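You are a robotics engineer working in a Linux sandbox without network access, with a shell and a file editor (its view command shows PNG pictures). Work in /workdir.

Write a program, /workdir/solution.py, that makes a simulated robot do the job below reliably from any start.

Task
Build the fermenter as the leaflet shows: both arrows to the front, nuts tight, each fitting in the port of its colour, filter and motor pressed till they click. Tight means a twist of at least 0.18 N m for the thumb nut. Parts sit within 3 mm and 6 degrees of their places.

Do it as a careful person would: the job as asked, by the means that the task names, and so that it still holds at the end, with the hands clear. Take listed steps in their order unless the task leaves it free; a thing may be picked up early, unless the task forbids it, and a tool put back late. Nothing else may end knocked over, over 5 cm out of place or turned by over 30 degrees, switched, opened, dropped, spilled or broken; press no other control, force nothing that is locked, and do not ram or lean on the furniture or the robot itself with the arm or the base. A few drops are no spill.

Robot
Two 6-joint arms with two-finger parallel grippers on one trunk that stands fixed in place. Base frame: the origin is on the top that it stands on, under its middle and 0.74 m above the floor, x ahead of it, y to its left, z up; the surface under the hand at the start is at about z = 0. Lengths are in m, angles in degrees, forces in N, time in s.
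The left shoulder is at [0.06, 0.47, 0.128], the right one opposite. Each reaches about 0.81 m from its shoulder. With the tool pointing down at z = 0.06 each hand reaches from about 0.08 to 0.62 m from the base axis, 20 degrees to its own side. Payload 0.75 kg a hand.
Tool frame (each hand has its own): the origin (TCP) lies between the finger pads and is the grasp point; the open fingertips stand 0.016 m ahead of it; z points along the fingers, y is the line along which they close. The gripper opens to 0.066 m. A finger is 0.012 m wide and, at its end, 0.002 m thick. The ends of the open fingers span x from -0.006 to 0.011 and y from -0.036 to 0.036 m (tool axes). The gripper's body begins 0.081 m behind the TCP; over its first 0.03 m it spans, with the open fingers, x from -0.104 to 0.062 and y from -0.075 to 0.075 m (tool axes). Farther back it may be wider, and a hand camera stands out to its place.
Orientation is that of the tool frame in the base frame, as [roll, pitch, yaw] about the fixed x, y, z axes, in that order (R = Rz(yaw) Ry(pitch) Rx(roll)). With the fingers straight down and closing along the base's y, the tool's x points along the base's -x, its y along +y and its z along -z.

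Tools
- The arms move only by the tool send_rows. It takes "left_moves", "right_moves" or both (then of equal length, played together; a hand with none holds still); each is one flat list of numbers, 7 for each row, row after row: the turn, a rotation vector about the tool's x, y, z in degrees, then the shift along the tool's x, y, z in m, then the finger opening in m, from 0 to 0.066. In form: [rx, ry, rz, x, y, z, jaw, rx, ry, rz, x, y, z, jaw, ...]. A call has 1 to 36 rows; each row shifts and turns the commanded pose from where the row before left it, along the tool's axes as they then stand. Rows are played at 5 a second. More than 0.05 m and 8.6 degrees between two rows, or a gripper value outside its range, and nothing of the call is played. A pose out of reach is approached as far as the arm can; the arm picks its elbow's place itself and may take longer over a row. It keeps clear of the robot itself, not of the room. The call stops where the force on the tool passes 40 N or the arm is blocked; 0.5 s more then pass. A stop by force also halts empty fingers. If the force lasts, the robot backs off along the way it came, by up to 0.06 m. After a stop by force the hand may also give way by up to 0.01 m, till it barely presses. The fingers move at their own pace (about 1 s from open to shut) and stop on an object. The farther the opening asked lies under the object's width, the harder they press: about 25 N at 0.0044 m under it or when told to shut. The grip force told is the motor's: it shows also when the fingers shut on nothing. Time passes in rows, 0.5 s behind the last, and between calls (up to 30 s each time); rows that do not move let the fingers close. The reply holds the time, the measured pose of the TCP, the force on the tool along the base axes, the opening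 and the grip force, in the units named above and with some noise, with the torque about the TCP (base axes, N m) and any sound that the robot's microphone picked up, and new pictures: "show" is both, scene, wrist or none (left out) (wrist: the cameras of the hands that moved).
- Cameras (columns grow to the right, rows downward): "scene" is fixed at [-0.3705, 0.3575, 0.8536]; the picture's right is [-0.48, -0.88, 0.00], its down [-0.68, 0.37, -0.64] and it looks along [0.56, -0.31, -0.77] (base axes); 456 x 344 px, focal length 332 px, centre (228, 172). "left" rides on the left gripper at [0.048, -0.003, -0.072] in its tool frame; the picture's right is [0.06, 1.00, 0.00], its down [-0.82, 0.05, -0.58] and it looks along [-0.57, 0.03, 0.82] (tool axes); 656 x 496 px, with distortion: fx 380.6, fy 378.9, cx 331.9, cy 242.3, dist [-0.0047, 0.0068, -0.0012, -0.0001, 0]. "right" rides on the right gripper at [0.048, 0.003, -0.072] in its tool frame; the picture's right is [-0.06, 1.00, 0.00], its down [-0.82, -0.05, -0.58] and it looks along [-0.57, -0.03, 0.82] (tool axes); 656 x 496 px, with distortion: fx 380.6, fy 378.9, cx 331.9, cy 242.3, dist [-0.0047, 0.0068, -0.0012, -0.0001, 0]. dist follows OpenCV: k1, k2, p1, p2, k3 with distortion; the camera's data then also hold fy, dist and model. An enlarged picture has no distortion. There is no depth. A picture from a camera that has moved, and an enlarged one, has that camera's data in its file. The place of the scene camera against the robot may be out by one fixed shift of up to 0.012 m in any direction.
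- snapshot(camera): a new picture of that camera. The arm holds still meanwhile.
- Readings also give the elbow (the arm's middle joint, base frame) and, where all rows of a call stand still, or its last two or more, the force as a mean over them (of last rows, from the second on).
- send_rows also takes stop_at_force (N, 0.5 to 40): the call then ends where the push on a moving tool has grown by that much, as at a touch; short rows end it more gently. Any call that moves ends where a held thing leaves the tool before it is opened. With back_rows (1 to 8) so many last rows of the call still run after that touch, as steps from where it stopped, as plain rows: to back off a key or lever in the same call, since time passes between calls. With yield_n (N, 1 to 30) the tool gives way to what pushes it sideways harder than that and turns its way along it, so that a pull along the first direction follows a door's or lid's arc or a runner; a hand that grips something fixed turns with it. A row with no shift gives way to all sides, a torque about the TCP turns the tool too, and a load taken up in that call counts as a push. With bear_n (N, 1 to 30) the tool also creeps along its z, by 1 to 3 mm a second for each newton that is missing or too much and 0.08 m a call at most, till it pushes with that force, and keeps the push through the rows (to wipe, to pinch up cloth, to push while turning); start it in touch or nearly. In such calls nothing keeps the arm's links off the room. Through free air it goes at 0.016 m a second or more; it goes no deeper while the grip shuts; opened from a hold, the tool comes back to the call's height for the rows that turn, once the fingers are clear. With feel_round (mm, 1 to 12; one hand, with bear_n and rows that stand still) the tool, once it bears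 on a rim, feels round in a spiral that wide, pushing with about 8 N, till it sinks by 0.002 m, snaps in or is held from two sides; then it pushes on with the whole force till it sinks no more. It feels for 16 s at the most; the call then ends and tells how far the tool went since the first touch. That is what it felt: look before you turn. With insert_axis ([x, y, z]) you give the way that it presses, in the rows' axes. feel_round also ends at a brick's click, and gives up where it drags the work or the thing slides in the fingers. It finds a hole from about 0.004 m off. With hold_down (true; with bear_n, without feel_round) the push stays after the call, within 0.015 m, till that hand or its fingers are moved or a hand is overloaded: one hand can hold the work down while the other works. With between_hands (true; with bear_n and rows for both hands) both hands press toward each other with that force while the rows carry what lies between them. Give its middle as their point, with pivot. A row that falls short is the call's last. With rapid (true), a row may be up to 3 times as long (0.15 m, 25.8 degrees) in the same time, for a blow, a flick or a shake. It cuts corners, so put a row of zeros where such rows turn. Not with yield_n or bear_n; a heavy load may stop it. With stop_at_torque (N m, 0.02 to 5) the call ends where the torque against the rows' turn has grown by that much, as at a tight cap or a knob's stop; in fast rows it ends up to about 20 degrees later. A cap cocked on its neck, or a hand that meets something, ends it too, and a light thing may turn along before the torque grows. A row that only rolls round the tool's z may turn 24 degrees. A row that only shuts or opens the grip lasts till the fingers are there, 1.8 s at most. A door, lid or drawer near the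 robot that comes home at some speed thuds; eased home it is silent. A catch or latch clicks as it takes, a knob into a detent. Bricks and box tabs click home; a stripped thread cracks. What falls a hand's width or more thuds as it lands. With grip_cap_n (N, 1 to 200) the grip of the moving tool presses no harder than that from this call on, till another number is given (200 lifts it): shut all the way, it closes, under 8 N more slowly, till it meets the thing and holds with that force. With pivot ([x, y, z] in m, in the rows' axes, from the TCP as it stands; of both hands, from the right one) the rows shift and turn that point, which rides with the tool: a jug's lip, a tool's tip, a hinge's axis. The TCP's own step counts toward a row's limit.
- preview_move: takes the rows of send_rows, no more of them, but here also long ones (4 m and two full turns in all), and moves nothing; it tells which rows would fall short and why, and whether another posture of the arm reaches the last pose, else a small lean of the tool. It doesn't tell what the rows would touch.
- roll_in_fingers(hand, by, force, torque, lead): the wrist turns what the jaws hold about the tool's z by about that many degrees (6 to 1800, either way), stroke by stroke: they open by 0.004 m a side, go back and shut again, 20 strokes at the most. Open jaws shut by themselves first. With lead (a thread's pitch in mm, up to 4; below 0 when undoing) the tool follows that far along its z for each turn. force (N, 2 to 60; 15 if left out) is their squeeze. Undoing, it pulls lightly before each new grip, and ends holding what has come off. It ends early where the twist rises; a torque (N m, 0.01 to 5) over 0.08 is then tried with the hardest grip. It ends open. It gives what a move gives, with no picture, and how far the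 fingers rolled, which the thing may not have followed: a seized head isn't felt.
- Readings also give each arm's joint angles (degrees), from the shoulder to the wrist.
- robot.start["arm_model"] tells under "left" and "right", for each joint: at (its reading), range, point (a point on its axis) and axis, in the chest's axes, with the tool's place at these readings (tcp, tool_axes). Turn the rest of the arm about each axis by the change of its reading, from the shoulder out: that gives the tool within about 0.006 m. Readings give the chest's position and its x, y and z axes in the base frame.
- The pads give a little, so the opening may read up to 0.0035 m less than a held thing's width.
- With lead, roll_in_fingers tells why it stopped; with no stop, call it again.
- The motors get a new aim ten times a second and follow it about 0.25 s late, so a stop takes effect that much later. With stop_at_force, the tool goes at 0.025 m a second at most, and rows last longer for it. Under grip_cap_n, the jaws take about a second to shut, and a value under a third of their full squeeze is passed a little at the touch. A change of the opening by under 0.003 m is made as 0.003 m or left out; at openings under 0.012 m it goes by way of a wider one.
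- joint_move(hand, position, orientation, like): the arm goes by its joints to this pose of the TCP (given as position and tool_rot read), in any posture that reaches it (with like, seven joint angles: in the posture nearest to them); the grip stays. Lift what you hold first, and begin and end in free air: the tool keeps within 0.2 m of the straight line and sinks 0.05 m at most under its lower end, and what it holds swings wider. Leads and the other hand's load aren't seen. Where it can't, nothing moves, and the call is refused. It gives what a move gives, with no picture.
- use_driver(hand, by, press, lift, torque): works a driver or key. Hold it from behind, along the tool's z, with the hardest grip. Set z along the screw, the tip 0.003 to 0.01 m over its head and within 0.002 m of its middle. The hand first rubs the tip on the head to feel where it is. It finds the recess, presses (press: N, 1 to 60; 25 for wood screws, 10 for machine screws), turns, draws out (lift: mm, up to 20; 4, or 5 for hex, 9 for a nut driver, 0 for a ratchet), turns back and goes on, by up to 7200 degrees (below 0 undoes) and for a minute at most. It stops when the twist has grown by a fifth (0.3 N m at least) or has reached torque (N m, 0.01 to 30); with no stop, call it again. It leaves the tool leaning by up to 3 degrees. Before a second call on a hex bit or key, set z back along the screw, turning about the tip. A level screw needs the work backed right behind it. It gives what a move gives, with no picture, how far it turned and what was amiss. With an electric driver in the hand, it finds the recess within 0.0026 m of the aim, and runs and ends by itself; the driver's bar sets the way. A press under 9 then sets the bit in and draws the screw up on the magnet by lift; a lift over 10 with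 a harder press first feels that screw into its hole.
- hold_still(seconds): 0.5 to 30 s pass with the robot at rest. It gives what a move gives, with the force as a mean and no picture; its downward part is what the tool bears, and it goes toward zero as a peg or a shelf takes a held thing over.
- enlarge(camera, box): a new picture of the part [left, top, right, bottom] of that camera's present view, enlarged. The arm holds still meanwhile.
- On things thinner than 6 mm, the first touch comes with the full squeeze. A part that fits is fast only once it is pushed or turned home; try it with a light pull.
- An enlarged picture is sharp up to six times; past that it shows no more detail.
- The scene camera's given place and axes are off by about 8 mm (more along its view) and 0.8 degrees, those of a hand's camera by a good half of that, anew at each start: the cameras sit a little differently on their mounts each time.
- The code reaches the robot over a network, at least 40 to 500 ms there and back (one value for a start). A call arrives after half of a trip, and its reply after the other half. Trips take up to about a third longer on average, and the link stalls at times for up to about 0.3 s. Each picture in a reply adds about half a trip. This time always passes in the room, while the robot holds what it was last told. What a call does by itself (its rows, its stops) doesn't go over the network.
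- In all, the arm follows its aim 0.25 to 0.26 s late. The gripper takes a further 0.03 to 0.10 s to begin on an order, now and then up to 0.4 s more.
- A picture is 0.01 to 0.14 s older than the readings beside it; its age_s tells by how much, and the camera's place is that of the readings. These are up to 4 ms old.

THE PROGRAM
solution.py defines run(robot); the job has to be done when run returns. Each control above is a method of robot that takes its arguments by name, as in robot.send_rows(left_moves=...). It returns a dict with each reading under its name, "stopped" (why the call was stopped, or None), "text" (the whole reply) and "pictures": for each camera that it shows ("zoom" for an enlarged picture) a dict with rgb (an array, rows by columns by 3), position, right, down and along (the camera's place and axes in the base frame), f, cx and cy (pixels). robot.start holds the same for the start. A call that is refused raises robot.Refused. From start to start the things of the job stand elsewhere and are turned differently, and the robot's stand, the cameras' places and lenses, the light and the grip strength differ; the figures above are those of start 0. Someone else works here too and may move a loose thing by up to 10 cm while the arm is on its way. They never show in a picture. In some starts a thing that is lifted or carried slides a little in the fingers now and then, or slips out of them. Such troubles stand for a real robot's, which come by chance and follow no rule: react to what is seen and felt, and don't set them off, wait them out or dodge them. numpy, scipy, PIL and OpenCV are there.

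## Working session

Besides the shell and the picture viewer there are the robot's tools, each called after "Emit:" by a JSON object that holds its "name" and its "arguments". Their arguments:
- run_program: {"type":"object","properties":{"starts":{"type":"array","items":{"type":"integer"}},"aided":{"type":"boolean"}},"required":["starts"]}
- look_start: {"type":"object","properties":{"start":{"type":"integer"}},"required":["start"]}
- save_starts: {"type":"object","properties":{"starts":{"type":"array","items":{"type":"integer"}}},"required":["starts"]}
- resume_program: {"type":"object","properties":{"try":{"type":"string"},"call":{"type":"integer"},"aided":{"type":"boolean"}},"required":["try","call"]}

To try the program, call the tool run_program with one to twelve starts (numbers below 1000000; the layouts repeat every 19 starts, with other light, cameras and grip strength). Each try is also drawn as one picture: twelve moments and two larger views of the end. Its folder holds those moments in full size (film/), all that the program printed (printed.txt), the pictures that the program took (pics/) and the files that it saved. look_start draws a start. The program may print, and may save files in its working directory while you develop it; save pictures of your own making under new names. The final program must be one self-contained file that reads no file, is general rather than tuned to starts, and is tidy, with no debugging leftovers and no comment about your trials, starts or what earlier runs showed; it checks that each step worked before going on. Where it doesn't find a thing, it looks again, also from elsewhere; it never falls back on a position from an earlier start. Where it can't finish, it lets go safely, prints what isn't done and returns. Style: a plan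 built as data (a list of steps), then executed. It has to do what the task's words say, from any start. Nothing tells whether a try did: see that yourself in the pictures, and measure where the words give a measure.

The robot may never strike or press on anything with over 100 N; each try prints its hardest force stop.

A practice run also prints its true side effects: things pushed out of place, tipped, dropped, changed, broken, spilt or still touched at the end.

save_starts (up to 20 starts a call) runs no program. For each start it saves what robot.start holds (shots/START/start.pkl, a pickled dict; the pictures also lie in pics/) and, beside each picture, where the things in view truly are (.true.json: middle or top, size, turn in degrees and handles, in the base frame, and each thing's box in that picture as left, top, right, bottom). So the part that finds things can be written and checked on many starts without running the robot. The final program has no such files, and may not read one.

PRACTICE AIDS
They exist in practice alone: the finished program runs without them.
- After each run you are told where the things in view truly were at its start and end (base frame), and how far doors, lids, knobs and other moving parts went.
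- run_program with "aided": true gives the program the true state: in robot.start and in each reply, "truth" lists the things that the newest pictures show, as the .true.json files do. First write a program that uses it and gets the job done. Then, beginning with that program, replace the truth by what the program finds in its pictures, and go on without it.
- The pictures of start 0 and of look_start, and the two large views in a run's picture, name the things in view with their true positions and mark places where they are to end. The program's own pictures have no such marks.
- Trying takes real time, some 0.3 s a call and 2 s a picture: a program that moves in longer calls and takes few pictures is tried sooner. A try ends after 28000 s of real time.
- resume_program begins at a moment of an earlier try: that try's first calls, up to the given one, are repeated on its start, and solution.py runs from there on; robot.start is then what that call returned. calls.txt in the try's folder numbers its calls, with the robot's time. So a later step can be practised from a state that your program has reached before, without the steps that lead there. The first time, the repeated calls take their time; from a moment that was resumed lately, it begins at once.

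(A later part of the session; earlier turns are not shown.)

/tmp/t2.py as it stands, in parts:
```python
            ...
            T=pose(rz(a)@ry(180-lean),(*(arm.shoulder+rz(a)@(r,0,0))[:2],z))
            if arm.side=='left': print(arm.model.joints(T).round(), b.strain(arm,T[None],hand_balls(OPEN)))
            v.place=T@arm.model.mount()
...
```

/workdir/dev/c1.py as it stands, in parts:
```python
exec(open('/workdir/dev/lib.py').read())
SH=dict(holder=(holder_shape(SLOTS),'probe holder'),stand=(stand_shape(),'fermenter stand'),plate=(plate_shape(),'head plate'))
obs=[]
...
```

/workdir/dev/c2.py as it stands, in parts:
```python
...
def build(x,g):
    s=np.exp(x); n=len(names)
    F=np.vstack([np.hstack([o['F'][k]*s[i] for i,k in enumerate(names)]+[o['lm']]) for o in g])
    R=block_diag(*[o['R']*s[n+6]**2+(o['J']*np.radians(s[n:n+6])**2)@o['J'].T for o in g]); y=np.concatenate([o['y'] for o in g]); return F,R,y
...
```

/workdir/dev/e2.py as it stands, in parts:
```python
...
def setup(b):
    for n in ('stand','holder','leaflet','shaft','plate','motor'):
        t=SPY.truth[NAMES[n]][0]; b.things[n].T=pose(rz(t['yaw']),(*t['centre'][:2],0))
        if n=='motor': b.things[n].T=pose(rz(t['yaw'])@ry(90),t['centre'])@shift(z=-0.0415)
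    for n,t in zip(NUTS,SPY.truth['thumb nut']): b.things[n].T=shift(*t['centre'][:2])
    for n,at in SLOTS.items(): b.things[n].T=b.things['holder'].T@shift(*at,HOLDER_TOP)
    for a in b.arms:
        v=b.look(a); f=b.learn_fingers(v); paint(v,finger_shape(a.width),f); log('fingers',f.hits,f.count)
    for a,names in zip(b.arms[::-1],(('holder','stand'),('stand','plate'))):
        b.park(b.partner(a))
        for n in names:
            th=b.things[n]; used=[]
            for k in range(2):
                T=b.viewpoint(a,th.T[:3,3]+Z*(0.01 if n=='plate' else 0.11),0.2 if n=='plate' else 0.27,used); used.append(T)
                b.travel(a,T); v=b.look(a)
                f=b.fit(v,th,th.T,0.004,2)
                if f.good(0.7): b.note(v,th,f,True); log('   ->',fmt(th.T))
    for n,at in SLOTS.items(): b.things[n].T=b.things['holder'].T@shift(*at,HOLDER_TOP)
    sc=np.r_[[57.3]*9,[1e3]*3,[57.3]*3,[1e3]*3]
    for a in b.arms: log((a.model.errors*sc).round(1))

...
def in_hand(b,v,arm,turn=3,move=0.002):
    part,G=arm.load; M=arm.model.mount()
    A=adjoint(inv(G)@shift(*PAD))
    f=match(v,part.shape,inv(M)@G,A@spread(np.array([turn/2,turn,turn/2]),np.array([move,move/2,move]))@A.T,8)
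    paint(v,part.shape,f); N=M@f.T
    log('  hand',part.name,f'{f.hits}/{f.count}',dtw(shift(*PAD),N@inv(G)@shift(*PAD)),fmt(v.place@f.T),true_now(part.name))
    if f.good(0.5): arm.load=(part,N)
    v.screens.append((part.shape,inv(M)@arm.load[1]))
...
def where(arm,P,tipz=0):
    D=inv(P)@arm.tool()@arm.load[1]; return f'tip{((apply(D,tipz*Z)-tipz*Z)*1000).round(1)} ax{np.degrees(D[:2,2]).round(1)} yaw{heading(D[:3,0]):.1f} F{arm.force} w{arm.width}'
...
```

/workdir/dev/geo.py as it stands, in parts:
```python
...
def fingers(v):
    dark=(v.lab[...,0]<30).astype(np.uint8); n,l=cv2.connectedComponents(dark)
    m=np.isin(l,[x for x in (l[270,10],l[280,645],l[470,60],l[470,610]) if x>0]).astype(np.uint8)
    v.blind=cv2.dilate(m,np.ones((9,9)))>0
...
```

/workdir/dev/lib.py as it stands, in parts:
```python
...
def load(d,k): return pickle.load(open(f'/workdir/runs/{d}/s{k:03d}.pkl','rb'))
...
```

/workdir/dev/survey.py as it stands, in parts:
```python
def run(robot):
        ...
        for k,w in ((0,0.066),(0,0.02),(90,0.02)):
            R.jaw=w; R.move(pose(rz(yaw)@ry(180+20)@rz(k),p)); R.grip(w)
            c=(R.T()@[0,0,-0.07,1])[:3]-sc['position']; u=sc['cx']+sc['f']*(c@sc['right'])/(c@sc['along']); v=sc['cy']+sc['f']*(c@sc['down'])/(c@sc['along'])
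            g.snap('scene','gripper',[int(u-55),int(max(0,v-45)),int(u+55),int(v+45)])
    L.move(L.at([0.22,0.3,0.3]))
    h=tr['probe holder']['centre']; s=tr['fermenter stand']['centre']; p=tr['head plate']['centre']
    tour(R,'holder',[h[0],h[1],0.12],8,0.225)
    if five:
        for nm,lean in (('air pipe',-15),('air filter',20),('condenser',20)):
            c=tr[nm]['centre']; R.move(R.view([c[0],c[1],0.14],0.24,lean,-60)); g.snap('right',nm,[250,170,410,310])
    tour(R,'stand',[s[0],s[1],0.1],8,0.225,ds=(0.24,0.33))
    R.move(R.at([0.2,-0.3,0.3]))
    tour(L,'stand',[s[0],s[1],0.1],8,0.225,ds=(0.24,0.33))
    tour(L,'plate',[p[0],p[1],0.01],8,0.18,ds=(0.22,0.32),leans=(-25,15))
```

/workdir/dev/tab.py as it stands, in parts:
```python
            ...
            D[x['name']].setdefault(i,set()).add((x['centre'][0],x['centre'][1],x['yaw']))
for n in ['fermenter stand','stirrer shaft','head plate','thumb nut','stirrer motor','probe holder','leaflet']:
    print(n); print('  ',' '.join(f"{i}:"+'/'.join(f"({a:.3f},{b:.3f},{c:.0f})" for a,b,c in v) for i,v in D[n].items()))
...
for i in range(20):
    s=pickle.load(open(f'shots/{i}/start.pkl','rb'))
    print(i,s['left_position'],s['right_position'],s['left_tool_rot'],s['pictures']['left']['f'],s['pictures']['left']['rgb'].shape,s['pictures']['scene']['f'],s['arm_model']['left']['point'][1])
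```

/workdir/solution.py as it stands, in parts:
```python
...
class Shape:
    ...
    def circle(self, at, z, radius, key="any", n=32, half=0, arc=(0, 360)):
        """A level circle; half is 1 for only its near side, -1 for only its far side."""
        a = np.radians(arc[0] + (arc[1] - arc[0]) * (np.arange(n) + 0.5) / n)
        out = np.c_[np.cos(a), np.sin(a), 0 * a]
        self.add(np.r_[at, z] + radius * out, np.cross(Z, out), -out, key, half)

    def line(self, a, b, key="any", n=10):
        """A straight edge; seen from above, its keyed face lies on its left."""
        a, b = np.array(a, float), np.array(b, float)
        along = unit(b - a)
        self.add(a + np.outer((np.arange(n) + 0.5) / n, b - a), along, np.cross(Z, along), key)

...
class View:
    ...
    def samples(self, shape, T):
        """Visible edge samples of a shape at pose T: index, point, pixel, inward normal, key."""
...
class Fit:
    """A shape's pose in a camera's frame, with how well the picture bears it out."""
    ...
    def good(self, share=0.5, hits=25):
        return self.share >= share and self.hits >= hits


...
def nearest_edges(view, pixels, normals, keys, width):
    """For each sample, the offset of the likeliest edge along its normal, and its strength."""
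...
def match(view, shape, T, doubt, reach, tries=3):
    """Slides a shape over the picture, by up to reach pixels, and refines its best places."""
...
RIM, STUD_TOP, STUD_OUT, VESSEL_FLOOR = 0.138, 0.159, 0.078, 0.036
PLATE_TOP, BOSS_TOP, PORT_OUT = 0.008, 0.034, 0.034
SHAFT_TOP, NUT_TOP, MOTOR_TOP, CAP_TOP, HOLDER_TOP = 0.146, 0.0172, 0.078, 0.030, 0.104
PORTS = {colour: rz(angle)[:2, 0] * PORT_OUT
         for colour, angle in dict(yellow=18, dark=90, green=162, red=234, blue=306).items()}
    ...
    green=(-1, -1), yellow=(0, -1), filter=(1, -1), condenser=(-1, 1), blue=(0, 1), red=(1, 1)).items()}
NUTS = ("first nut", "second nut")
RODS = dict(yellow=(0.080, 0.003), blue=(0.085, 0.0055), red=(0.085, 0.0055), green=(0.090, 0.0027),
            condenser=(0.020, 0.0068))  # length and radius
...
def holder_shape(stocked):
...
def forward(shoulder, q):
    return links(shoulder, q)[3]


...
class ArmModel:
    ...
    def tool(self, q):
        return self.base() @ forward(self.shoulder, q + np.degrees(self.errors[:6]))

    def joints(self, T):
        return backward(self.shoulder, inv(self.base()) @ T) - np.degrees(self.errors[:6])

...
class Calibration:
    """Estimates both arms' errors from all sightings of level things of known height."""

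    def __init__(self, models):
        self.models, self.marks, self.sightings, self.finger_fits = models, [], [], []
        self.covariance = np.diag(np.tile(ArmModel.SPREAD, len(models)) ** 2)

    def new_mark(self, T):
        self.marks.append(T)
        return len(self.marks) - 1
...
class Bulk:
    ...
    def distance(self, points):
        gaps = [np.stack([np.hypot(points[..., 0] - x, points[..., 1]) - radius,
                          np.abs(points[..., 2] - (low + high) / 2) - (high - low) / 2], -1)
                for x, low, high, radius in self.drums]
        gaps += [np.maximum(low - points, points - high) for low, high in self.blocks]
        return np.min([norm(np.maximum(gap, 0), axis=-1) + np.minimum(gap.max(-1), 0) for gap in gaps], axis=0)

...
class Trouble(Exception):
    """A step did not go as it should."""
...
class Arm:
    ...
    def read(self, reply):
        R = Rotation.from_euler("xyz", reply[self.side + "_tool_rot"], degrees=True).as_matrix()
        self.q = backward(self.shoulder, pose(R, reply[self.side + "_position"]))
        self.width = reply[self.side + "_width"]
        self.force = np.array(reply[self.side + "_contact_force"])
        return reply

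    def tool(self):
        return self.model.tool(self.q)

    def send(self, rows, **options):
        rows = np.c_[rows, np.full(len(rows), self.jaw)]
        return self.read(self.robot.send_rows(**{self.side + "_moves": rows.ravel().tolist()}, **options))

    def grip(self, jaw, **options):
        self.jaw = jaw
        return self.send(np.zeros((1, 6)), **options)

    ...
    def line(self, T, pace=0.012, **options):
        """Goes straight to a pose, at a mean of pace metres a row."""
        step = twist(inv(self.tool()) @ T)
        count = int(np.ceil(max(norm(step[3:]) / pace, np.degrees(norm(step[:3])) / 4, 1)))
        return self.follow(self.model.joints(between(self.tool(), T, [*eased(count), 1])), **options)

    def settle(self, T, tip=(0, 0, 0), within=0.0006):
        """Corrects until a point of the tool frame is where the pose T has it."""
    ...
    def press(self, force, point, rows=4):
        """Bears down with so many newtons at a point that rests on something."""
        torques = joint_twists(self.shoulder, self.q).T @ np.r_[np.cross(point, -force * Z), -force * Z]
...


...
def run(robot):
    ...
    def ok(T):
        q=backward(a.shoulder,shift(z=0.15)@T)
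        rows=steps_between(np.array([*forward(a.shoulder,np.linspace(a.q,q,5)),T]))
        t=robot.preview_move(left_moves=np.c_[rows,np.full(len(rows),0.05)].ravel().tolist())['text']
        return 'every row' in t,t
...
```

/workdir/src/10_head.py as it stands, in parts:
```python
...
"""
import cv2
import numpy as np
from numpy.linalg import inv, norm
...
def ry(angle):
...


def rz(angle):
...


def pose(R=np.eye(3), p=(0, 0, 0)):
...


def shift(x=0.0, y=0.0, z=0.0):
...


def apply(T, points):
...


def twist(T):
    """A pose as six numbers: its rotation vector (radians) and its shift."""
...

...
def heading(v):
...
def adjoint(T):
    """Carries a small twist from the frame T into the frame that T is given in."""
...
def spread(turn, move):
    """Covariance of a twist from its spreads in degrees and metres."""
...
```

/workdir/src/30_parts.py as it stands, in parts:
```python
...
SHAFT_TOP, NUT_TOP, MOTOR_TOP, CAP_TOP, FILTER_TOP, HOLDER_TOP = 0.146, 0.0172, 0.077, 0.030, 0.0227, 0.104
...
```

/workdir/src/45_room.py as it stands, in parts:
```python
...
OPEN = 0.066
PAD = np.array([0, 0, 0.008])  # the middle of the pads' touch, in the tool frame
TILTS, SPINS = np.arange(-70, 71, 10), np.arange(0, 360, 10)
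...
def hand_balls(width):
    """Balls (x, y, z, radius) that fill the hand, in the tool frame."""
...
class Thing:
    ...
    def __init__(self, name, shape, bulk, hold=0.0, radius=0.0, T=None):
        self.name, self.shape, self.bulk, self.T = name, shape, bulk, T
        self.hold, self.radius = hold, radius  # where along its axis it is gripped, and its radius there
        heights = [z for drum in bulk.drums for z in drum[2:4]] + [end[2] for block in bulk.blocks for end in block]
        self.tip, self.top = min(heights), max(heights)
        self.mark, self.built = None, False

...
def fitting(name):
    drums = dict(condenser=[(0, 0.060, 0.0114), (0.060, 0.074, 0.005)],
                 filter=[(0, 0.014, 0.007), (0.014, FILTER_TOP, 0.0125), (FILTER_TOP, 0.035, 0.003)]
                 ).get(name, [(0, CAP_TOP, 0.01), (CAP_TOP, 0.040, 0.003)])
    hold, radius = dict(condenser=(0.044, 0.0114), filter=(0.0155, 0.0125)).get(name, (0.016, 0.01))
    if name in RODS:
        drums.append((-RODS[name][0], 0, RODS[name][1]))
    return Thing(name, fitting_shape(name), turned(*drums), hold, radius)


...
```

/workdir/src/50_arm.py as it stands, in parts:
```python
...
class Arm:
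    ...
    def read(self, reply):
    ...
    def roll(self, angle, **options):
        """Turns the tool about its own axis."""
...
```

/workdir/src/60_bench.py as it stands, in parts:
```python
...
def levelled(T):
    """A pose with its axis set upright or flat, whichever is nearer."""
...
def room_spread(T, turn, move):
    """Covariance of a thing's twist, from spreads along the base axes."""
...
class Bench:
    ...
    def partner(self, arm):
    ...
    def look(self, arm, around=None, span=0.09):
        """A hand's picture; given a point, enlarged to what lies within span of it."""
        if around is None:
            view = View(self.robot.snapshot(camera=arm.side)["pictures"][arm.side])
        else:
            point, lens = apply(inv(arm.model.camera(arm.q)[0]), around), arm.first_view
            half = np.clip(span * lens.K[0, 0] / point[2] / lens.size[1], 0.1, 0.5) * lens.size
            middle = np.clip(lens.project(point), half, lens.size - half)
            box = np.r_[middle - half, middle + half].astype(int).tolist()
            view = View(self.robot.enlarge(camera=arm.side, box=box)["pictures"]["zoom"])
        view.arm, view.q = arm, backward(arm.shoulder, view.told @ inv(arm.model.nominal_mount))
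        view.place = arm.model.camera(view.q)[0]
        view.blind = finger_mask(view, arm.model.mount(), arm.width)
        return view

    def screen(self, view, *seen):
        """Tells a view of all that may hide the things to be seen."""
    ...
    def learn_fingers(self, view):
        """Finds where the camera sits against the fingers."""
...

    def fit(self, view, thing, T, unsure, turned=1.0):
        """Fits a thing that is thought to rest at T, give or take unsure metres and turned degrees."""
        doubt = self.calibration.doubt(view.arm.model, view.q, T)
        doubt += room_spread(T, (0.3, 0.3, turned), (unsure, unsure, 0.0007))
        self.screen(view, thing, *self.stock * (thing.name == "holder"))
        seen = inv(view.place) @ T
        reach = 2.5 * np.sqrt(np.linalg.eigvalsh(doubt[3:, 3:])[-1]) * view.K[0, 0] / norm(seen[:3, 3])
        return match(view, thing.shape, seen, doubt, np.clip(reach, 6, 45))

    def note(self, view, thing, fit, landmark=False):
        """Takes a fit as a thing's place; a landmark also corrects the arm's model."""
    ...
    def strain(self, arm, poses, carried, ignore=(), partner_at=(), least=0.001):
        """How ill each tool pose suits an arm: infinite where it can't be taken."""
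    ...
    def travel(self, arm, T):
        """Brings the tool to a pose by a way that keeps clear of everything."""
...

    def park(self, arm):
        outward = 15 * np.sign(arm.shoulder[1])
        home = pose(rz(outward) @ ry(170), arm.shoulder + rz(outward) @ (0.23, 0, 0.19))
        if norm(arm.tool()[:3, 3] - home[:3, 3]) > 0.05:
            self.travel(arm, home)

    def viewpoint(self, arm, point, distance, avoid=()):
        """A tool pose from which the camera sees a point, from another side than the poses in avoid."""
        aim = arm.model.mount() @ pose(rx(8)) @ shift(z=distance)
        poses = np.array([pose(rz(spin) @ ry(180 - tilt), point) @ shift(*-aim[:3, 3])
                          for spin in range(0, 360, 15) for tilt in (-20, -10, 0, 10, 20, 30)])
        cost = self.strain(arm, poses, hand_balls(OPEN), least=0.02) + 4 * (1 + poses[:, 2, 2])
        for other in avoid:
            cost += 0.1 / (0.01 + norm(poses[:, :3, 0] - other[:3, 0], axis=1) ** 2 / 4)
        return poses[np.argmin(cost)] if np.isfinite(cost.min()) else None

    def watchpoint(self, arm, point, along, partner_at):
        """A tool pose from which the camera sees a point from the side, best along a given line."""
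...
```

View /workdir/out/m.png

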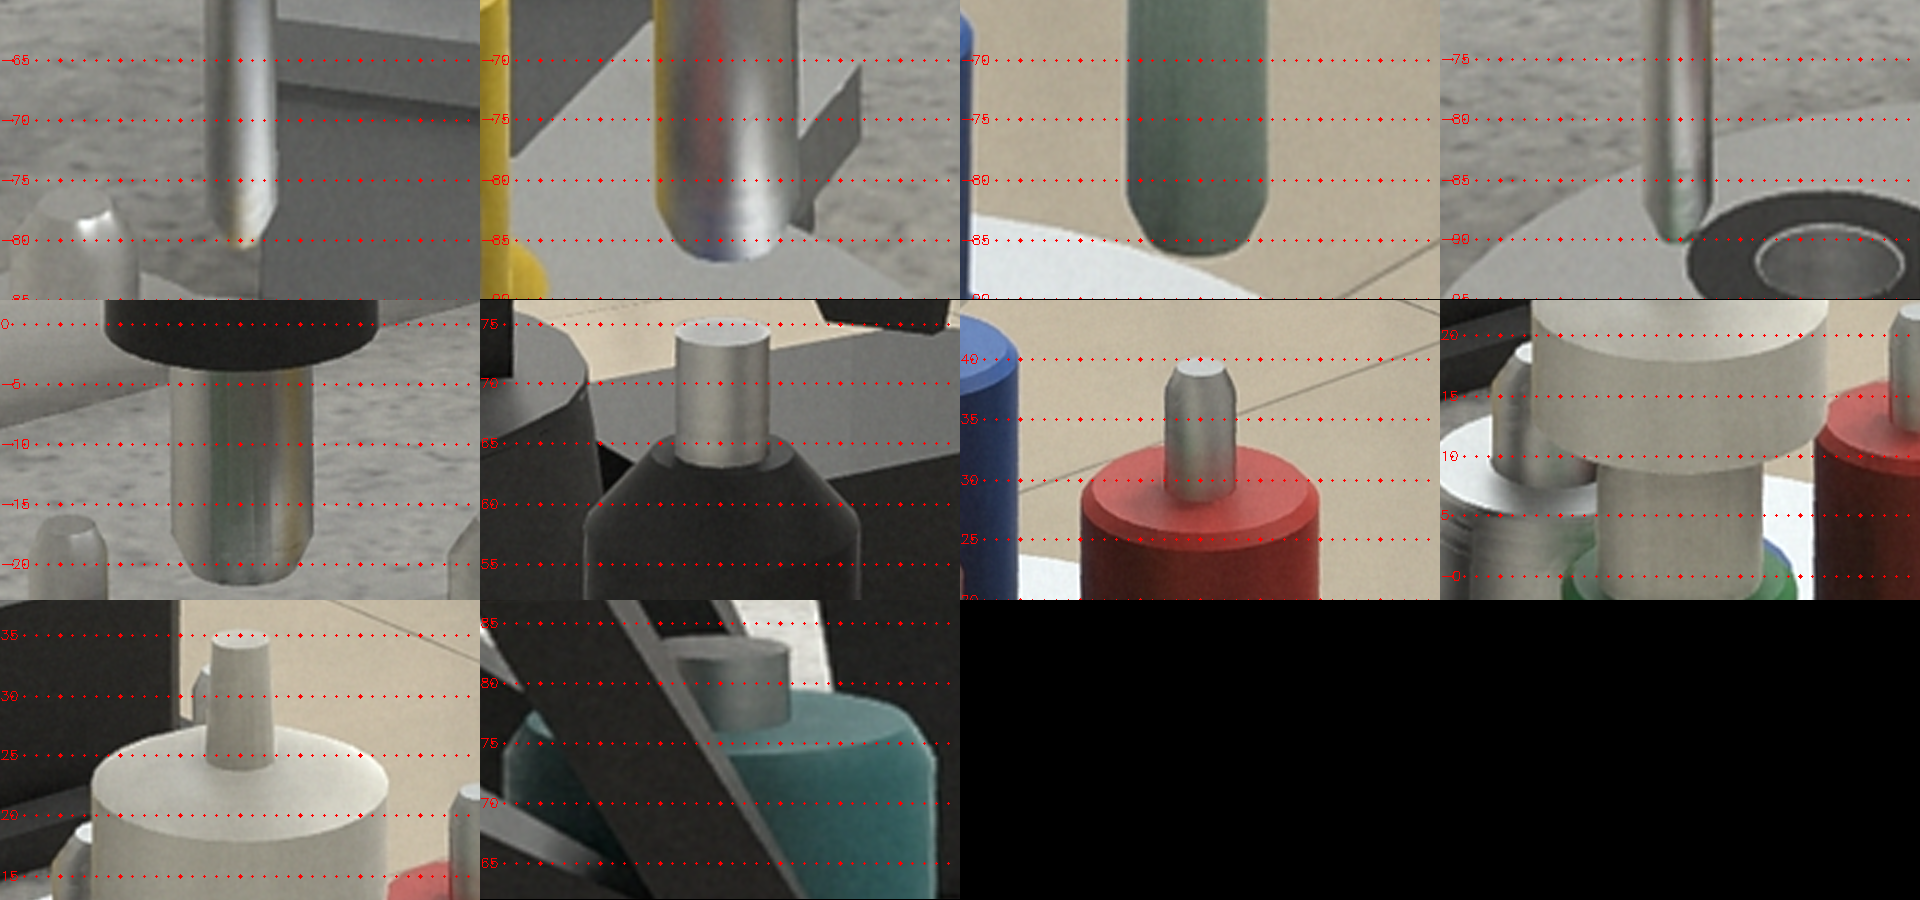

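```bash
cd /workdir && ls shots/3/pics; head -c 500 shots/3/pics/*scene.true.json; python - <<'EOF'
s=open('/tmp/t2.py').read()
s=s.replace("[0])):\n            c=","[0]))['things']:\n            c=").replace("if arm.side=='left': print","if arm.side=='left' and az==azs[0]: print").replace("2,660","2,500")
open('/tmp/t2.py','w').write(s)
EOF
python /tmp/t2.py
```

```text
000_left.json
000_left.png
000_left.true.json
000_right.json
000_right.png
000_right.true.json
000_scene.json
000_scene.png
000_scene.true.json
{"time_s": 0.0, "things": [{"name": "stirrer shaft", "centre": [0.319, 0.0, 0.073], "size": [0.094, 0.094, 0.146], "yaw": 88.0, "tilt": 0, "foot_top_z": [0.0, 0.146], "box": [217, 129, 244, 172]}, {"name": "head plate", "centre": [0.035, 0.268, 0.017], "size": [0.18, 0.12, 0.034], "yaw": 136.0, "tilt": 0, "foot_top_z": [0.0, 0.034], "box": [204, 234, 249, 299]}, {"name": "acidity probe", "centre": [0.257, -0.327, 0.082], "size": [0.02, 0.02, 0.125], "yaw": -89.0, "tilt": 0, "foot_top_z": [0.019,[-14. -13.  87.  -0. 114.  -0.] [0.85853515]
[-15. -22.  93.  -0. 117.  -0.] [1.0736875]
[-15. -18.  93.  -0. 121.  -0.] [1.69757258]
[ -5.  -2.  73.  -0. 119.  -0.] [1.27697468]
```

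View /workdir/out/m.png

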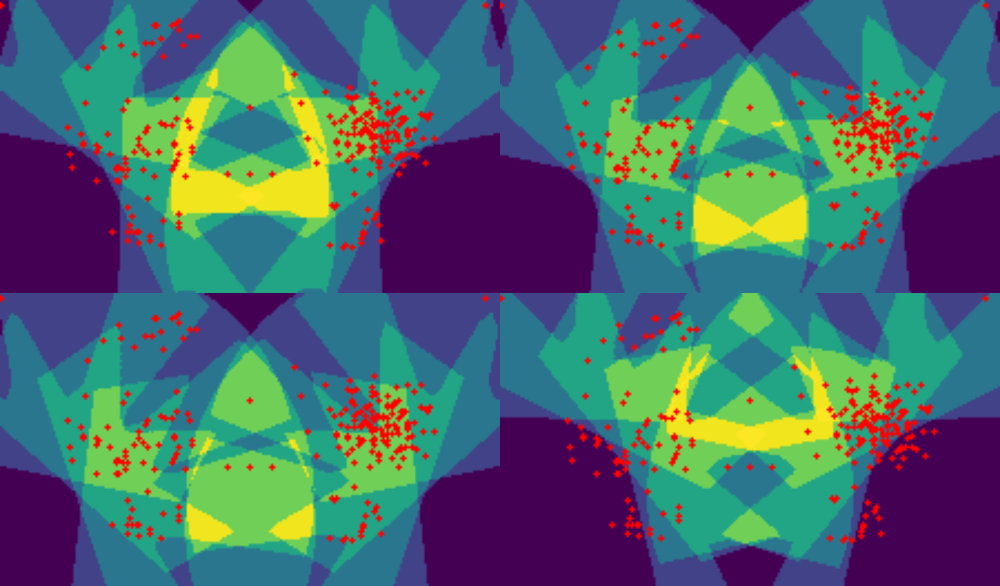

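```bash
cd /workdir && python - <<'EOF'
s=open('src/10_head.py').read()
s=s.replace('import cv2\n','from typing import NamedTuple\n\nimport cv2\n')
open('src/10_head.py','w').write(s)
s=open('src/60_bench.py').read()
s=s.replace('''    def fit(self, view, thing, T, unsure, turned=1.0):
        """Fits a thing that is thought to rest at T, give or take unsure metres and turned degrees."""
        doubt = self.calibration.doubt(view.arm.model, view.q, T)
        doubt += room_spread(T, (0.3, 0.3, turned), (unsure, unsure, 0.0007))
''','''    def fit(self, view, thing, T, aside, yaw=1.0, up=0.0007, lean=0.3):
        """Fits a thing that is thought to be at T, give or take so many metres and degrees."""
        doubt = self.calibration.doubt(view.arm.model, view.q, T)
        doubt += room_spread(T, (lean, lean, yaw), (aside, aside, up))
''')
a=s.index('    def park(self'); b=s.index('    def viewpoint')
s=s[:a]+'''    def lookout(self, arm, inward, reach=0.19):
        """A pose high over the table, turned so many degrees toward the other arm."""
        turn = rz(-inward * np.sign(arm.shoulder[1]))
        return pose(turn @ ry(190), arm.shoulder + turn @ (reach, 0, 0.19))

    def park(self, arm):
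        home = self.lookout(arm, 0) @ pose(ry(-10))
        if norm(arm.tool()[:3, 3] - home[:3, 3]) > 0.06:
            self.travel(arm, home)

'''+s[b:]
open('src/60_bench.py','w').write(s)
EOF
cat > src/65_find.py <<'EOF'

# ------------------------------------------------------------ finding things


class Finder(Bench):
    """Finds the things on the table, and calibrates the arms on them."""

    def spot(self, views, thing):
        raise NotImplementedError

    def sweep(self, arm, reach, turns):
        self.park(self.partner(arm))
        for inward in turns:
            self.travel(arm, self.lookout(arm, inward, reach))
            yield self.look(arm)

    def sight_landmark(self, arm, thing):
        """Looks at a thing from two sides, which tells the arm's errors."""
        used = []
        for _ in range(2):
            used.append(self.viewpoint(arm, apply(thing.T, 0.7 * thing.top * Z), 0.2 + 0.5 * thing.top, used))
            self.travel(arm, used[-1])
            view = self.look(arm)
            fit = self.fit(view, thing, thing.T, 0.004, 2)
            if fit.good(0.7):
                self.note(view, thing, fit, landmark=True)

    def survey(self):
        views = []
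        for arm in self.arms:
            self.park(arm)
        for arm in self.arms:
            views += self.sweep(arm, 0.19, (15, 45, 75, 100))
            self.learn_fingers(views[-2])
        for thing in self.things.values():
            if thing not in self.stock:
                self.spot(views, thing)
        for arm, names in zip(self.arms[::-1], (("stand", "holder"), ("stand", "plate"))):
            self.park(self.partner(arm))
            for name in names:
                self.sight_landmark(arm, self.things[name])

    def find(self, thing):
        for arm in self.arms:
            for view in self.sweep(arm, 0.19, (15, 45, 75, 100)):
                if self.spot([view], thing):
                    return
        raise Trouble(f"the {thing.name} is nowhere to be seen")

EOF
cat > src/70_job.py <<'EOF'

# ---------------------------------------------------------------- the skills

FINGERTIP = np.array([0.004, 0, 0.016])
BACKED_OFF = shift(0.015, 0, -0.075)  # from a grip to where the camera sees the part well
SLIDE = spread(np.array([0.5, 3, 0.5]), np.array([0.003, 0.0007, 0.003]))  # of a part between the pads
TIGHT = 0.35  # N m as read at the wrist, whose own friction is part of it


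class Seat(NamedTuple):
    """Where a part belongs on its host."""

    host: str
    point: tuple
    mouths: tuple  # the heights over that point at which the part enters something
    proud: float = 0.0  # how far it stands out until it is screwed or pressed home
    keyed: bool = False  # whether it must be turned like its host
    watched: bool = False  # whether the other hand looks on from the side


class Builder(Finder):
    """The steps of the build."""

    def seat_pose(self, seat, height=0.0):
        return self.things[seat.host].T @ shift(*seat.point) @ shift(z=height)

    # Choosing a grip

    def grip_costs(self, arm, part, T, rise, play):
        """The strain of each grip on a part at T, with so much play between the open fingers."""
        grips, hand = part.grips().reshape(-1, 4, 4), hand_balls(2 * part.radius + play)
        own = hand[:, :3] @ np.swapaxes(grips[:, :3, :3], 1, 2) + grips[:, None, :3, 3]
        cost = np.where((part.bulk.distance(own) - hand[:, 3]).min(1) > 0.001, 0, np.inf)
        for poses in (T @ grips, shift(z=rise) @ T @ grips):
            able = np.isfinite(cost)
            if able.any():
                cost[able] += self.strain(arm, poses[able], hand, [part])
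        return cost.reshape(len(TILTS), len(SPINS))

    def best_way(self, part, start, goal, rise, keyed):
        """The cost, arm and grips (to take and to leave) that best bring a part from start to goal."""
        ways, grips = [], part.grips()
        for arm in self.arms:
            take = self.grip_costs(arm, part, start, 0.04 - part.tip, 0.016)
            leave = self.grip_costs(arm, part, goal, rise, 0.008)
            cost = take[:, :, None] + 1.5 * leave[:, None, :] + (TILTS[:, None, None] / 15) ** 2
            if keyed:
                cost = np.where(np.eye(len(SPINS)), cost, np.inf)
            tilt, i, j = np.unravel_index(np.argmin(cost), cost.shape)
            ways.append((cost[tilt, i, j], arm, grips[tilt, i], grips[tilt, j]))
        return min(ways, key=lambda way: way[0])

    # Taking

    def sight(self, arm, part):
        """Measures a loose part from close by."""
        view, thing = self.look(arm), self.things["holder"] if part in self.stock else part
        fit = self.fit(view, thing, thing.T, 0.005, 2)
        if not fit.good():
            thing.T = None
            raise Trouble(f"the {thing.name} is not where it was")
        self.note(view, thing, fit)
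        if thing is not part:
            fit = self.fit(view, part, part.T, 0.001)
            if fit.good():
                self.note(view, part, fit)

    def pick(self, arm, part, take, leave):
        self.park(self.partner(arm))
        arm.jaw = OPEN
        self.travel(arm, part.T @ take @ BACKED_OFF)
        self.sight(arm, part)
        short = shift(z=part.hold - part.top - 0.016)
        arm.line(part.T @ take @ short)
        self.sight(arm, part)
        arm.jaw = 2 * part.radius + 0.016
        arm.settle(part.T @ take @ short, PAD, 0.0015)
        arm.line(part.T @ take, 0.006)
        arm.settle(part.T @ take, PAD)
        arm.grip(0, grip_cap_n=200)
        if abs(arm.width + 0.001 - 2 * part.radius) > 0.004:
            raise Trouble(f"the fingers missed the {part.name}")
        arm.part, arm.held = part, inv(arm.tool()) @ part.T @ take @ inv(leave)
        arm.source, part.T = arm.tool() @ arm.held, None
        if part in self.stock:
            self.stock.remove(part)
            self.things["holder"].shape = holder_shape([other.name for other in self.stock])
        arm.line(shift(z=0.04 - part.tip) @ arm.tool(), 0.008)

    # Putting

    def post_watcher(self, arm, seat, poses):
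        """Sends the other hand to where it sees the seat, clear of the given poses of this one."""
        other, postures = self.partner(arm), [arm.q, *arm.model.joints(np.array(poses))]
        T = self.watchpoint(other, self.seat_pose(seat, 0.04)[:3, 3], poses[0][:3, 1], postures)
        if T is not None:
            other.jaw = OPEN
            self.travel(other, T)

    def side_view(self, arm, seat, height):
        """The other hand's picture of a seat and of so much above it, placed by the host in it."""
        host, middle = self.things[seat.host], self.seat_pose(seat, (height - seat.point[2]) / 2)[:3, 3]
        view = self.look(self.partner(arm), middle, 0.085)
        fit = self.fit(view, host, host.T, 0.0015, 0.3, 0.0015, 0.1)
        if fit.good(0.4, 60):
            view.place = host.T @ inv(fit.T)
        return view

    def fit_in_hand(self, view, arm):
        """Finds how the part sits between the pads, where it may have slid or swung."""
        hand, lever = inv(view.place) @ arm.tool(), adjoint(inv(arm.held) @ shift(*PAD))
        reach = min(0.008 * view.K[0, 0] / norm(apply(hand, PAD)), 40)
        self.screen(view, arm.part)
        best = Fit(hand @ arm.held)
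        for angle in (0, 4, -4, 8, -8, 12, -12):
            guess = hand @ pose(ry(angle), PAD) @ shift(*-PAD) @ arm.held
            fit = match(view, arm.part.shape, guess, lever @ SLIDE @ lever.T, reach)
            if fit.hits * fit.share > 1.15 * best.hits * best.share:
                best = fit
            if best.good(0.75):
                break
        if best.good():
            arm.held = inv(hand) @ best.T
        return best

    def measure(self, arm, seat):
        """Finds the host under the hand, and the part in it."""
        view, host = self.look(arm), self.things[seat.host]
        fit = self.fit(view, host, host.T, 0.001, 0.3)
        if fit.good(0.6, 80):
            self.note(view, host, fit)
        if not (seat.watched and self.fit_in_hand(self.side_view(arm, seat, seat.mouths[0] + 0.04), arm).good()):
            self.fit_in_hand(view, arm)

    def lower(self, arm, goal, mouths=(), proud=0.0):
        """Lowers the part through each mouth till it rests; tells whether it got there."""
        T, tip = goal @ inv(arm.held), apply(arm.held, arm.part.tip * Z)

        def height():
            return apply(arm.tool(), tip)[2] - apply(T, tip)[2]

        def sinks_under(limit, forces):
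            for force in forces:
                if height() > limit:
                    arm.press(force, apply(arm.tool(), tip))
            return height() <= limit

        for mouth in mouths:
            arm.line(shift(z=mouth + 0.005) @ T, 0.006)
            arm.settle(shift(z=mouth + 0.004) @ T, tip)
            arm.line(shift(z=mouth - 0.01) @ T, 0.005, free=False)
            if not sinks_under(max(mouth - 0.005, (mouth + proud) / 2), (7, 10)):
                return False
        if height() > proud + 0.003:
            arm.line(shift(z=proud + 0.002) @ T, 0.008, free=False)
        arm.press(5, apply(arm.tool(), tip))
        return sinks_under(proud + 0.0025, (8, 10, 12, 14))

    def insert(self, arm, seat):
        over = seat.mouths[0] + 0.02
        poses = [self.seat_pose(seat, height) @ inv(arm.held) for height in (over, 0)]
        self.park(self.partner(arm))
        self.travel(arm, poses[0])
        if seat.watched:
            self.post_watcher(arm, seat, poses)
        for offset in ((0, 0), (0, 0), (0, 0.0013), (0, -0.0013), (0.0013, 0), (-0.0013, 0)):
            self.measure(arm, seat)
            aside = shift(*(arm.tool()[:2, :2] @ offset))
            if self.lower(arm, aside @ self.seat_pose(seat), seat.mouths, seat.proud):
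                return
            arm.line(self.seat_pose(seat, over) @ inv(arm.held), 0.008)
        raise Trouble(f"the {arm.part.name} does not go into its seat")

    def release(self, arm):
        part = arm.part
        arm.press(0, arm.tool()[:3, 3])
        arm.part, part.T = None, levelled(arm.tool() @ arm.held)
        arm.grip(2 * part.radius + 0.009)
        arm.line(shift(z=part.top - part.hold + 0.035) @ arm.tool(), 0.008)
        arm.grip(OPEN)

    def confirm(self, arm, part, seat, height):
        """Sees that a part stands so high over its seat."""
        view = self.side_view(arm, seat, part.top) if seat.watched else self.look(arm)
        T = self.seat_pose(seat, height)
        fit = self.fit(view, part, T, 0.001, 1, 0.003, 1)
        part.T, part.built = T, True

    def place(self, part, seat):
        """Brings a loose part into its seat."""
        arm = next((arm for arm in self.arms if arm.part is part), None)
        if arm is None:
            thing = self.things["holder"] if part in self.stock else part
            if thing.T is None:
                self.find(thing)
            cost, arm, take, leave = self.best_way(part, part.T, self.seat_pose(seat, seat.proud),
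                                                   seat.mouths[0] + 0.02, seat.keyed)
            if not np.isfinite(cost):
                raise Trouble(f"no grip suits the {part.name}")
            self.pick(arm, part, take, leave)
        arm.heard = ""
        self.insert(arm, seat)
        self.release(arm)
        part.clicked = "snap" in arm.heard
        self.confirm(arm, part, seat, seat.proud)

    # Making fast

    def upright_poses(self, arm, point, on_tool):
        """Poses with the fingers straight down and on_tool at a point, for each roll of the wrist."""
        T = pose(rz(heading(point - arm.shoulder)) @ ry(180), point)
        return np.array([T @ pose(rz(roll)) @ shift(*-on_tool) for roll in range(-150, 151, 10)])

    def best_stroke(self, nut, point):
        """The arm, first pose and angle of the longest clear turn of the wrist about a nut."""
        strokes = []
        for arm in self.arms:
            poses = self.upright_poses(arm, point, PAD)
            cost = np.r_[self.strain(arm, poses, hand_balls(0.038), [nut], least=0.003), np.inf]
            for first in np.flatnonzero(np.isfinite(cost)):
                count = np.argmin(np.isfinite(cost[first:]))
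                strokes.append((count - 4 * cost[first:first + count].mean(), arm, poses[first], 10 * (count - 1)))
        if not strokes:
            raise Trouble(f"no hand gets at the {nut.name}")
        return max(strokes, key=lambda stroke: stroke[0])[1:]

    def wring(self, arm):
        """Turns on in small steps; tells whether the twist got up to tight."""
        twists = [0]
        for _ in range(16):
            arm.roll(2.5)
            twists.append(-arm.torque @ forward(arm.shoulder, arm.q)[:3, 2])
            if np.mean(twists[-2:]) > TIGHT:
                return True
        return np.mean(twists[-6:]) > 0.75 * TIGHT

    def tighten(self, nut, seat):
        """Runs a nut down with a light grip, then tightens it with a hard one."""
        arm, T, angle = self.best_stroke(nut, self.seat_pose(seat, nut.hold)[:3, 3])
        self.park(self.partner(arm))
        arm.jaw = OPEN
        self.travel(arm, shift(z=0.035) @ T)
        view = self.look(arm)
        fit = self.fit(view, nut, nut.T, 0.001, up=0.002)
        arm.jaw, snug, tight = 0.038, False, False
        for _ in range(4 + int(2500 / angle)):
            arm.line(T, 0.006)
            arm.settle(T, PAD, 0.001)
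            arm.grip(0, grip_cap_n=200 if snug else 10)
            if arm.width < 1.5 * nut.radius:
                break
            if snug:
                tight, snug = self.wring(arm), False
            else:
                snug = arm.roll(angle, stop_at_torque=0.1)["stopped"]
            arm.press(0, T[:3, 3], 1)
            arm.grip(0.038, grip_cap_n=200)
            if tight:
                break
            arm.roll(arm.model.joints(T)[5] - arm.q[5])
        arm.line(shift(z=0.04) @ arm.tool(), 0.008)
        arm.grip(OPEN)
        if not tight:
            raise Trouble(f"the {nut.name} does not get tight")
        self.confirm(arm, nut, seat, 0)

    def click(self, part, seat):
        """Presses on a part's top with the fingertips, harder and harder, till it clicks."""
        if part.clicked:
            return
        face, width = (FILTER_TOP, 0.014) if part.name == "filter" else (MOTOR_TOP, 0.021)
        point, choices = self.seat_pose(seat, seat.proud + face)[:3, 3], []
        for arm in self.arms:
            poses = self.upright_poses(arm, point, FINGERTIP)
            cost = sum(self.strain(arm, shift(z=z) @ poses, hand_balls(width), [part]) for z in (-0.003, 0.03))
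            choices.append((cost.min(), arm, poses[np.argmin(cost)]))
        _, arm, T = min(choices, key=lambda choice: choice[0])
        self.park(self.partner(arm))
        arm.jaw, arm.heard = width, ""
        self.travel(arm, shift(z=0.03) @ T)
        self.post_watcher(arm, seat, [T])
        arm.settle(shift(z=0.016) @ T, FINGERTIP)
        arm.line(T, 0.005, free=False)
        for force in range(6, 39, 4):
            if arm.press(force, point)["stopped"] or "snap" in arm.heard:
                break
        arm.press(0, point)
        arm.line(shift(z=0.045) @ arm.tool(), 0.008)
        part.clicked = "snap" in arm.heard
        if not part.clicked:
            raise Trouble(f"the {part.name} did not click")
        self.confirm(arm, part, seat, 0)

    def recover(self):
        for arm in self.arms:
            if not arm.part and arm.tool()[2, 3] < 0.25:
                arm.grip(arm.width + 0.012)
                arm.line(shift(z=0.05) @ arm.tool())

    def stand_back(self):
        for arm in self.arms:
            self.park(arm)

EOF
cat > src/80_plan.py <<'EOF'

# ------------------------------------------------------------------ the plan

SEATS = {
    "shaft": Seat("stand", (0, 0, VESSEL_FLOOR), (RIM - VESSEL_FLOOR,)),
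    "plate": Seat("stand", (0, 0, RIM), (VESSEL_FLOOR + SHAFT_TOP - RIM, STUD_TOP - RIM), keyed=True),
    **{nut: Seat("plate", (x, 0, PLATE_TOP), (STUD_TOP - RIM - PLATE_TOP,), proud=0.006)
       for nut, x in zip(NUTS, (-STUD_OUT, STUD_OUT))},
    **{name: Seat("plate", (*PORTS.get(name, PORTS["dark"]), PLATE_TOP), (length,), watched=True)
       for name, (length, _) in RODS.items()},
    "filter": Seat("plate", (*PORTS["green"], PLATE_TOP + CAP_TOP), (0.010,), proud=0.002, watched=True),
    "motor": Seat("plate", (0, 0, BOSS_TOP - 0.010), (0.048, 0.010), proud=0.002, watched=True),
}

PLAN = [
    ("survey", None),
    ("place", "shaft"),
    ("place", "plate"),
    ("place", "first nut"),
    ("tighten", "first nut"),
    ("place", "second nut"),
    ("tighten", "second nut"),
    ("place", "yellow"),
    ("place", "blue"),
    ("place", "red"),
    ("place", "green"),
    ("place", "condenser"),
    ("place", "filter"),
    ("click", "filter"),
    ("place", "motor"),
    ("click", "motor"),
    ("stand_back", None),
]


def perform(builder, skill, name):
    """Tries one step of the plan until it has worked, a few times at most."""
    for attempt in range(5):
        try:
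            if attempt:
                builder.recover()
            getattr(builder, skill)(*((builder.things[name], SEATS[name]) if name else ()))
            return True
        except (Trouble, builder.robot.Refused) as trouble:
            print(f"{skill} {name or ''}: {trouble}")
    return False


def run(robot):
    builder = Builder(robot)
    for index, step in enumerate(PLAN):
        if not perform(builder, *step):
            perform(builder, "stand_back", None)
            print("Not done:", ", ".join(f"{skill} {name}" for skill, name in PLAN[index:] if name))
            return
    print("The fermenter is built.")
EOF
cat > dev/dbg.py <<'EOF'


# ================================================================== DEV ONLY
import pickle, time, traceback, os
np.set_printoptions(linewidth=200, suppress=True)
class Spy:
    def __init__(s, robot):
        s._r = robot; s.start = robot.start; s.Refused = robot.Refused; s.n = 0; s.last_truth=[]; s.t=0; s.force={}
        s.f = open('calls.log', 'a'); s.eat(robot.start)
    def eat(s, r):
        if r.get('truth') is not None: s.last_truth = r['truth']
        s.t=r.get('time_s',s.t)
        for side in ('left','right'): s.force[side]=r.get(side+'_contact_force',s.force.get(side))
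    def __getattr__(s, name):
        if name.startswith('__'): raise AttributeError(name)
        def f(**k):
            r = getattr(s._r, name)(**k); s.n += 1; s.eat(r)
            kk = {a: (len(b) // 7 if a.endswith('_moves') else b) for a, b in k.items()}
            side = k.get('hand') or k.get('camera') or ('left' if 'left_moves' in k else 'right')
            extra = [l for l in r['text'].split('\n') if not l.startswith(('left', 'right', 'chest', 'time_s','taken')) and l.strip()]
            print(s.n, name, kk, {a[len(side)+1:]: r[a] for a in r if a.startswith(side) and 'elbow' not in a and 'joint' not in a}, r['stopped'], extra, file=s.f, flush=True)
            if extra and name=='send_rows': log('  !!',side,str(extra)[:200])
            for cam, p in (r.get('pictures') or {}).items():
                s.pic = dict(p, truth=r.get('truth'), cam=k.get('camera'), n=s.n)
            return r
        return f
def log(*a):
    print(SPY.n, *a, file=open('log.txt', 'a'))
def fmt(T): return f"p{(T[:3,3]*1000).round(1)} ax{np.degrees(T[:2,2]).round(1)} yaw{heading(T[:3,0]):.1f}"
def dtw(A,B): return (twist(inv(A)@B)*[57.3,57.3,57.3,1e3,1e3,1e3]).round(1)
def patch(cls,name):
    def deco(f):
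        old=getattr(cls,name); setattr(cls,name,lambda self,*a,**k: f(lambda *a2,**k2: old(self,*a2,**k2),self,*a,**k))
    return deco
@patch(Bench,'look')
def _(old, self, arm, *a, **k):
    v = old(arm, *a, **k); v.n = SPY.n; v.im = v.rgb[:, :, ::-1].copy(); v.truth=SPY.pic['truth']
    os.makedirs('v', exist_ok=True)
    e = cv2.morphologyEx(v.blind.astype(np.uint8), cv2.MORPH_GRADIENT, np.ones((2, 2))) > 0; v.im[e] = (255, 128, 0)
    cv2.putText(v.im, f"{v.n} {arm.side}", (5, 490), 0, 0.7, (0, 255, 255), 2)
    cv2.imwrite(f'v/{v.n:04d}.jpg', v.im)
    p = dict(SPY.pic); p['rgb'] = cv2.imencode('.png', p['rgb'])[1]
    pickle.dump(dict(pic=p, side=arm.side, q=v.q, state=state_of(self)), open(f'v/{v.n:04d}.pkl', 'wb'))
    return v
def paint(v, shape, fit):
    if not hasattr(v, 'im'): return
    p, px, n, k = v.samples(shape, fit.T)
    if len(p) == 0: return
    off, st = nearest_edges(v, px, n, k, 1)
    for q, o, s in zip(px, off, st): cv2.circle(v.im, tuple(np.rint(q * 16).astype(int)), 14, (0, 255, 0) if abs(o) < .9 and s > .2 else (0, 0, 255), -1, cv2.LINE_AA, 4)
    cv2.imwrite(f'v/{v.n:04d}.jpg', v.im, [cv2.IMWRITE_JPEG_QUALITY, 90])
NAMES = {'stand': 'fermenter stand', 'holder': 'probe holder', 'leaflet': 'leaflet', 'shaft': 'stirrer shaft', 'plate': 'head plate', 'motor': 'stirrer motor',
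         'first nut': 'thumb nut', 'second nut': 'thumb nut', 'yellow': 'temperature probe', 'blue': 'oxygen probe', 'red': 'acidity probe', 'green': 'air pipe', 'condenser': 'condenser', 'filter': 'air filter'}
def terr(thing,T,truth=None):
    c=apply(T,(thing.tip+thing.top)/2*Z) if thing.name not in('holder','stand') else None
    ts=[t for t in (truth or SPY.last_truth or []) if t['name']==NAMES[thing.name]]
    if not ts: return ''
    if c is None: c=np.r_[T[:2,3],ts[0]['centre'][2]+T[2,3]]
    t=min(ts,key=lambda t:norm(c-t['centre']))
    return f"ERR{((c-t['centre'])*1000).round(1)} true{t['centre']} y{t['yaw']:.0f} t{t['tilt']}"
@patch(Bench,'fit')
def _(old, self, view, thing, T, *a, **k):
    f = old(view, thing, T, *a, **k)
    if not getattr(self,'quiet',0):
        paint(view, thing.shape, f)
        log('  fit', view.arm.side[0], thing.name, f'{f.hits}/{f.count}', fmt(view.place @ f.T), 'd', ((view.place @ f.T - T)[:3, 3] * 1000).round(1), terr(thing,view.place@f.T,view.truth))
    return f
@patch(Builder,'fit_in_hand')
def _(old,self,view,arm):
    G=arm.held; f=old(view,arm); paint(view,arm.part.shape,f); N=inv(arm.tool())@view.place@f.T
    log('  hand',view.arm.side[0],arm.part.name,f'{f.hits}/{f.count}',dtw(shift(*PAD),N@inv(G)@shift(*PAD)),'ax',np.degrees((view.place@f.T)[:2,2]).round(1),terr(arm.part,view.place@f.T),'before',terr(arm.part,arm.tool()@G)[:22])
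    return f
@patch(Builder,'best_way')
def _(old,self,part,*a):
    t=time.time(); w=old(part,*a)
    log(' way',part.name,round(w[0],1),w[1].side,'tilt',round(np.degrees(np.arcsin(w[2][2,0]))),f'{time.time()-t:.1f}s'); return w
GOAL=None
@patch(Builder,'lower')
def _(old,self,arm,goal,*a,**k):
    global GOAL
    GOAL=goal
    try: r=old(arm,goal,*a,**k)
    finally: GOAL=None
    log(' lowered',r); return r
@patch(Arm,'send')
def _(old,self,rows,**k):
    r=old(rows,**k)
    if GOAL is not None and self.part:
        D=inv(GOAL)@self.tool()@self.held; tip=self.part.tip*Z
        log('   ',traceback.extract_stack()[-4].name[:3],f'tip{((apply(D,tip)-tip)*1000).round(1)} ax{np.degrees(D[:2,2]).round(1)} yaw{heading(D[:3,0]):.1f} F{SPY.force[self.side]} w{self.width}')
    return r
@patch(Arm,'grip')
def _(old,self,jaw,**k):
    r=old(jaw,**k)
    if jaw==0 and k.get('grip_cap_n')!=10: log('  closed',self.width,r[self.side+'_grasp_force'])
    return r
@patch(Arm,'roll')
def _(old,self,a,**k):
    r=old(a,**k)
    if a>0: log('  roll',round(a,1),f'q5 {self.q[5]:.1f} tq {-self.torque@forward(self.shoulder,self.q)[:3,2]:.2f}',SPY.force[self.side],self.width,r[self.side+'_grasp_force'])
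    return r
@patch(Arm,'press')
def _(old,self,F,*a,**k):
    r=old(F,*a,**k)
    if GOAL is None and F: log('  press',F,fmt(self.tool()@shift(*FINGERTIP)),SPY.force[self.side])
    return r
def state_of(b):
    c=b.calibration; ms=c.models; simple=(int,float,bool,str,np.ndarray,type(None),tuple)
    return pickle.dumps(dict(things={n:{k:v for k,v in t.__dict__.items() if isinstance(v,simple) and k not in('hold','radius','tip','top')} for n,t in b.things.items()},
        stock=[t.name for t in b.stock], arms=[dict({k:v for k,v in a.__dict__.items() if isinstance(v,simple)},part=a.part and a.part.name,model=a.model.__dict__) for a in b.arms],
        marks=c.marks,cov=c.covariance,sightings=[(ms.index(s[0]),*s[1:]) for s in c.sightings],fingers=[(ms.index(s[0]),*s[1:]) for s in c.finger_fits]))
def restore(b,blob):
    d=pickle.loads(blob); c=b.calibration
    for n,t in d['things'].items(): b.things[n].__dict__.update(t)
    b.stock=[b.things[n] for n in d['stock']]; b.things['holder'].shape=holder_shape(d['stock'])
    for a,s in zip(b.arms,d['arms']):
        a.model.__dict__.update(s.pop('model')); a.__dict__.update(s); a.part=a.part and b.things[a.part]
    c.marks,c.covariance=d['marks'],d['cov']; c.sightings=[(c.models[s[0]],*s[1:]) for s in d['sightings']]; c.finger_fits=[(c.models[s[0]],*s[1:]) for s in d['fingers']]
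_perform=perform; _run=run; _print=print; RESUME=None; STOP=None
def print(*a,**k):
    if 'file' not in k: log('PRINT',*a)
    _print(*a,**k)
def perform(b,skill,name):
    global RESUME
    if RESUME:
        if (skill,name)!=RESUME[1]: return True
        n,blob=pickle.load(open(f'/workdir/runs/{RESUME[0]}/state/{skill}_{name}.pkl','rb')); restore(b,blob); SPY.n=n; RESUME=None
    if (skill,name)==STOP: raise StopIteration
    os.makedirs('state',exist_ok=True); pickle.dump((SPY.n,state_of(b)),open(f'state/{skill}_{name}.pkl','wb'))
    log('STEP',skill,name,f't={SPY.t:.0f} real={time.time()-T0:.0f}')
    return _perform(b,skill,name)
def run(robot):
    global SPY,T0
    SPY=Spy(robot); T0=time.time()
    if RESUME: SPY.start=pickle.load(open(f'/workdir/runs/{RESUME[0]}/start.pkl','rb'))
    pickle.dump(dict(SPY.start),open('start.pkl','wb'))
    try: _run(SPY)
    except StopIteration: pass
    except Exception: log(traceback.format_exc()[-1500:]); print('EXC')
    log('END',f't={SPY.t:.0f} real={time.time()-T0:.0f}')
EOF
cat > dev/aid.py <<'EOF'
def _spot(self,views,thing):
    for v in views:
        for t in v.truth:
            if t['name']!=NAMES[thing.name]: continue
            T=pose(rz(t['yaw']),(*t['centre'][:2],0))
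            if t['tilt']>45: T=pose(rz(t['yaw'])@ry(t['tilt']),t['centre'])@shift(z=-(thing.tip+thing.top)/2)
            if thing.name in NUTS and any(self.things[n].T is not None and norm((self.things[n].T-T)[:2,3])<0.015 for n in NUTS): continue
            self.note(v,thing,Fit(inv(v.place)@T)); log(' spot',thing.name,t['centre'],t['yaw'],t['tilt']); return True
Finder.spot=_spot
EOF
sed -i 's/self.mark, self.built = None, False/self.mark, self.built, self.clicked = None, False, False/' src/45_room.py
cat src/*.py dev/dbg.py dev/aid.py > solution.py && python -c "
exec(open('solution.py').read())"
```

```text
(no output)
```

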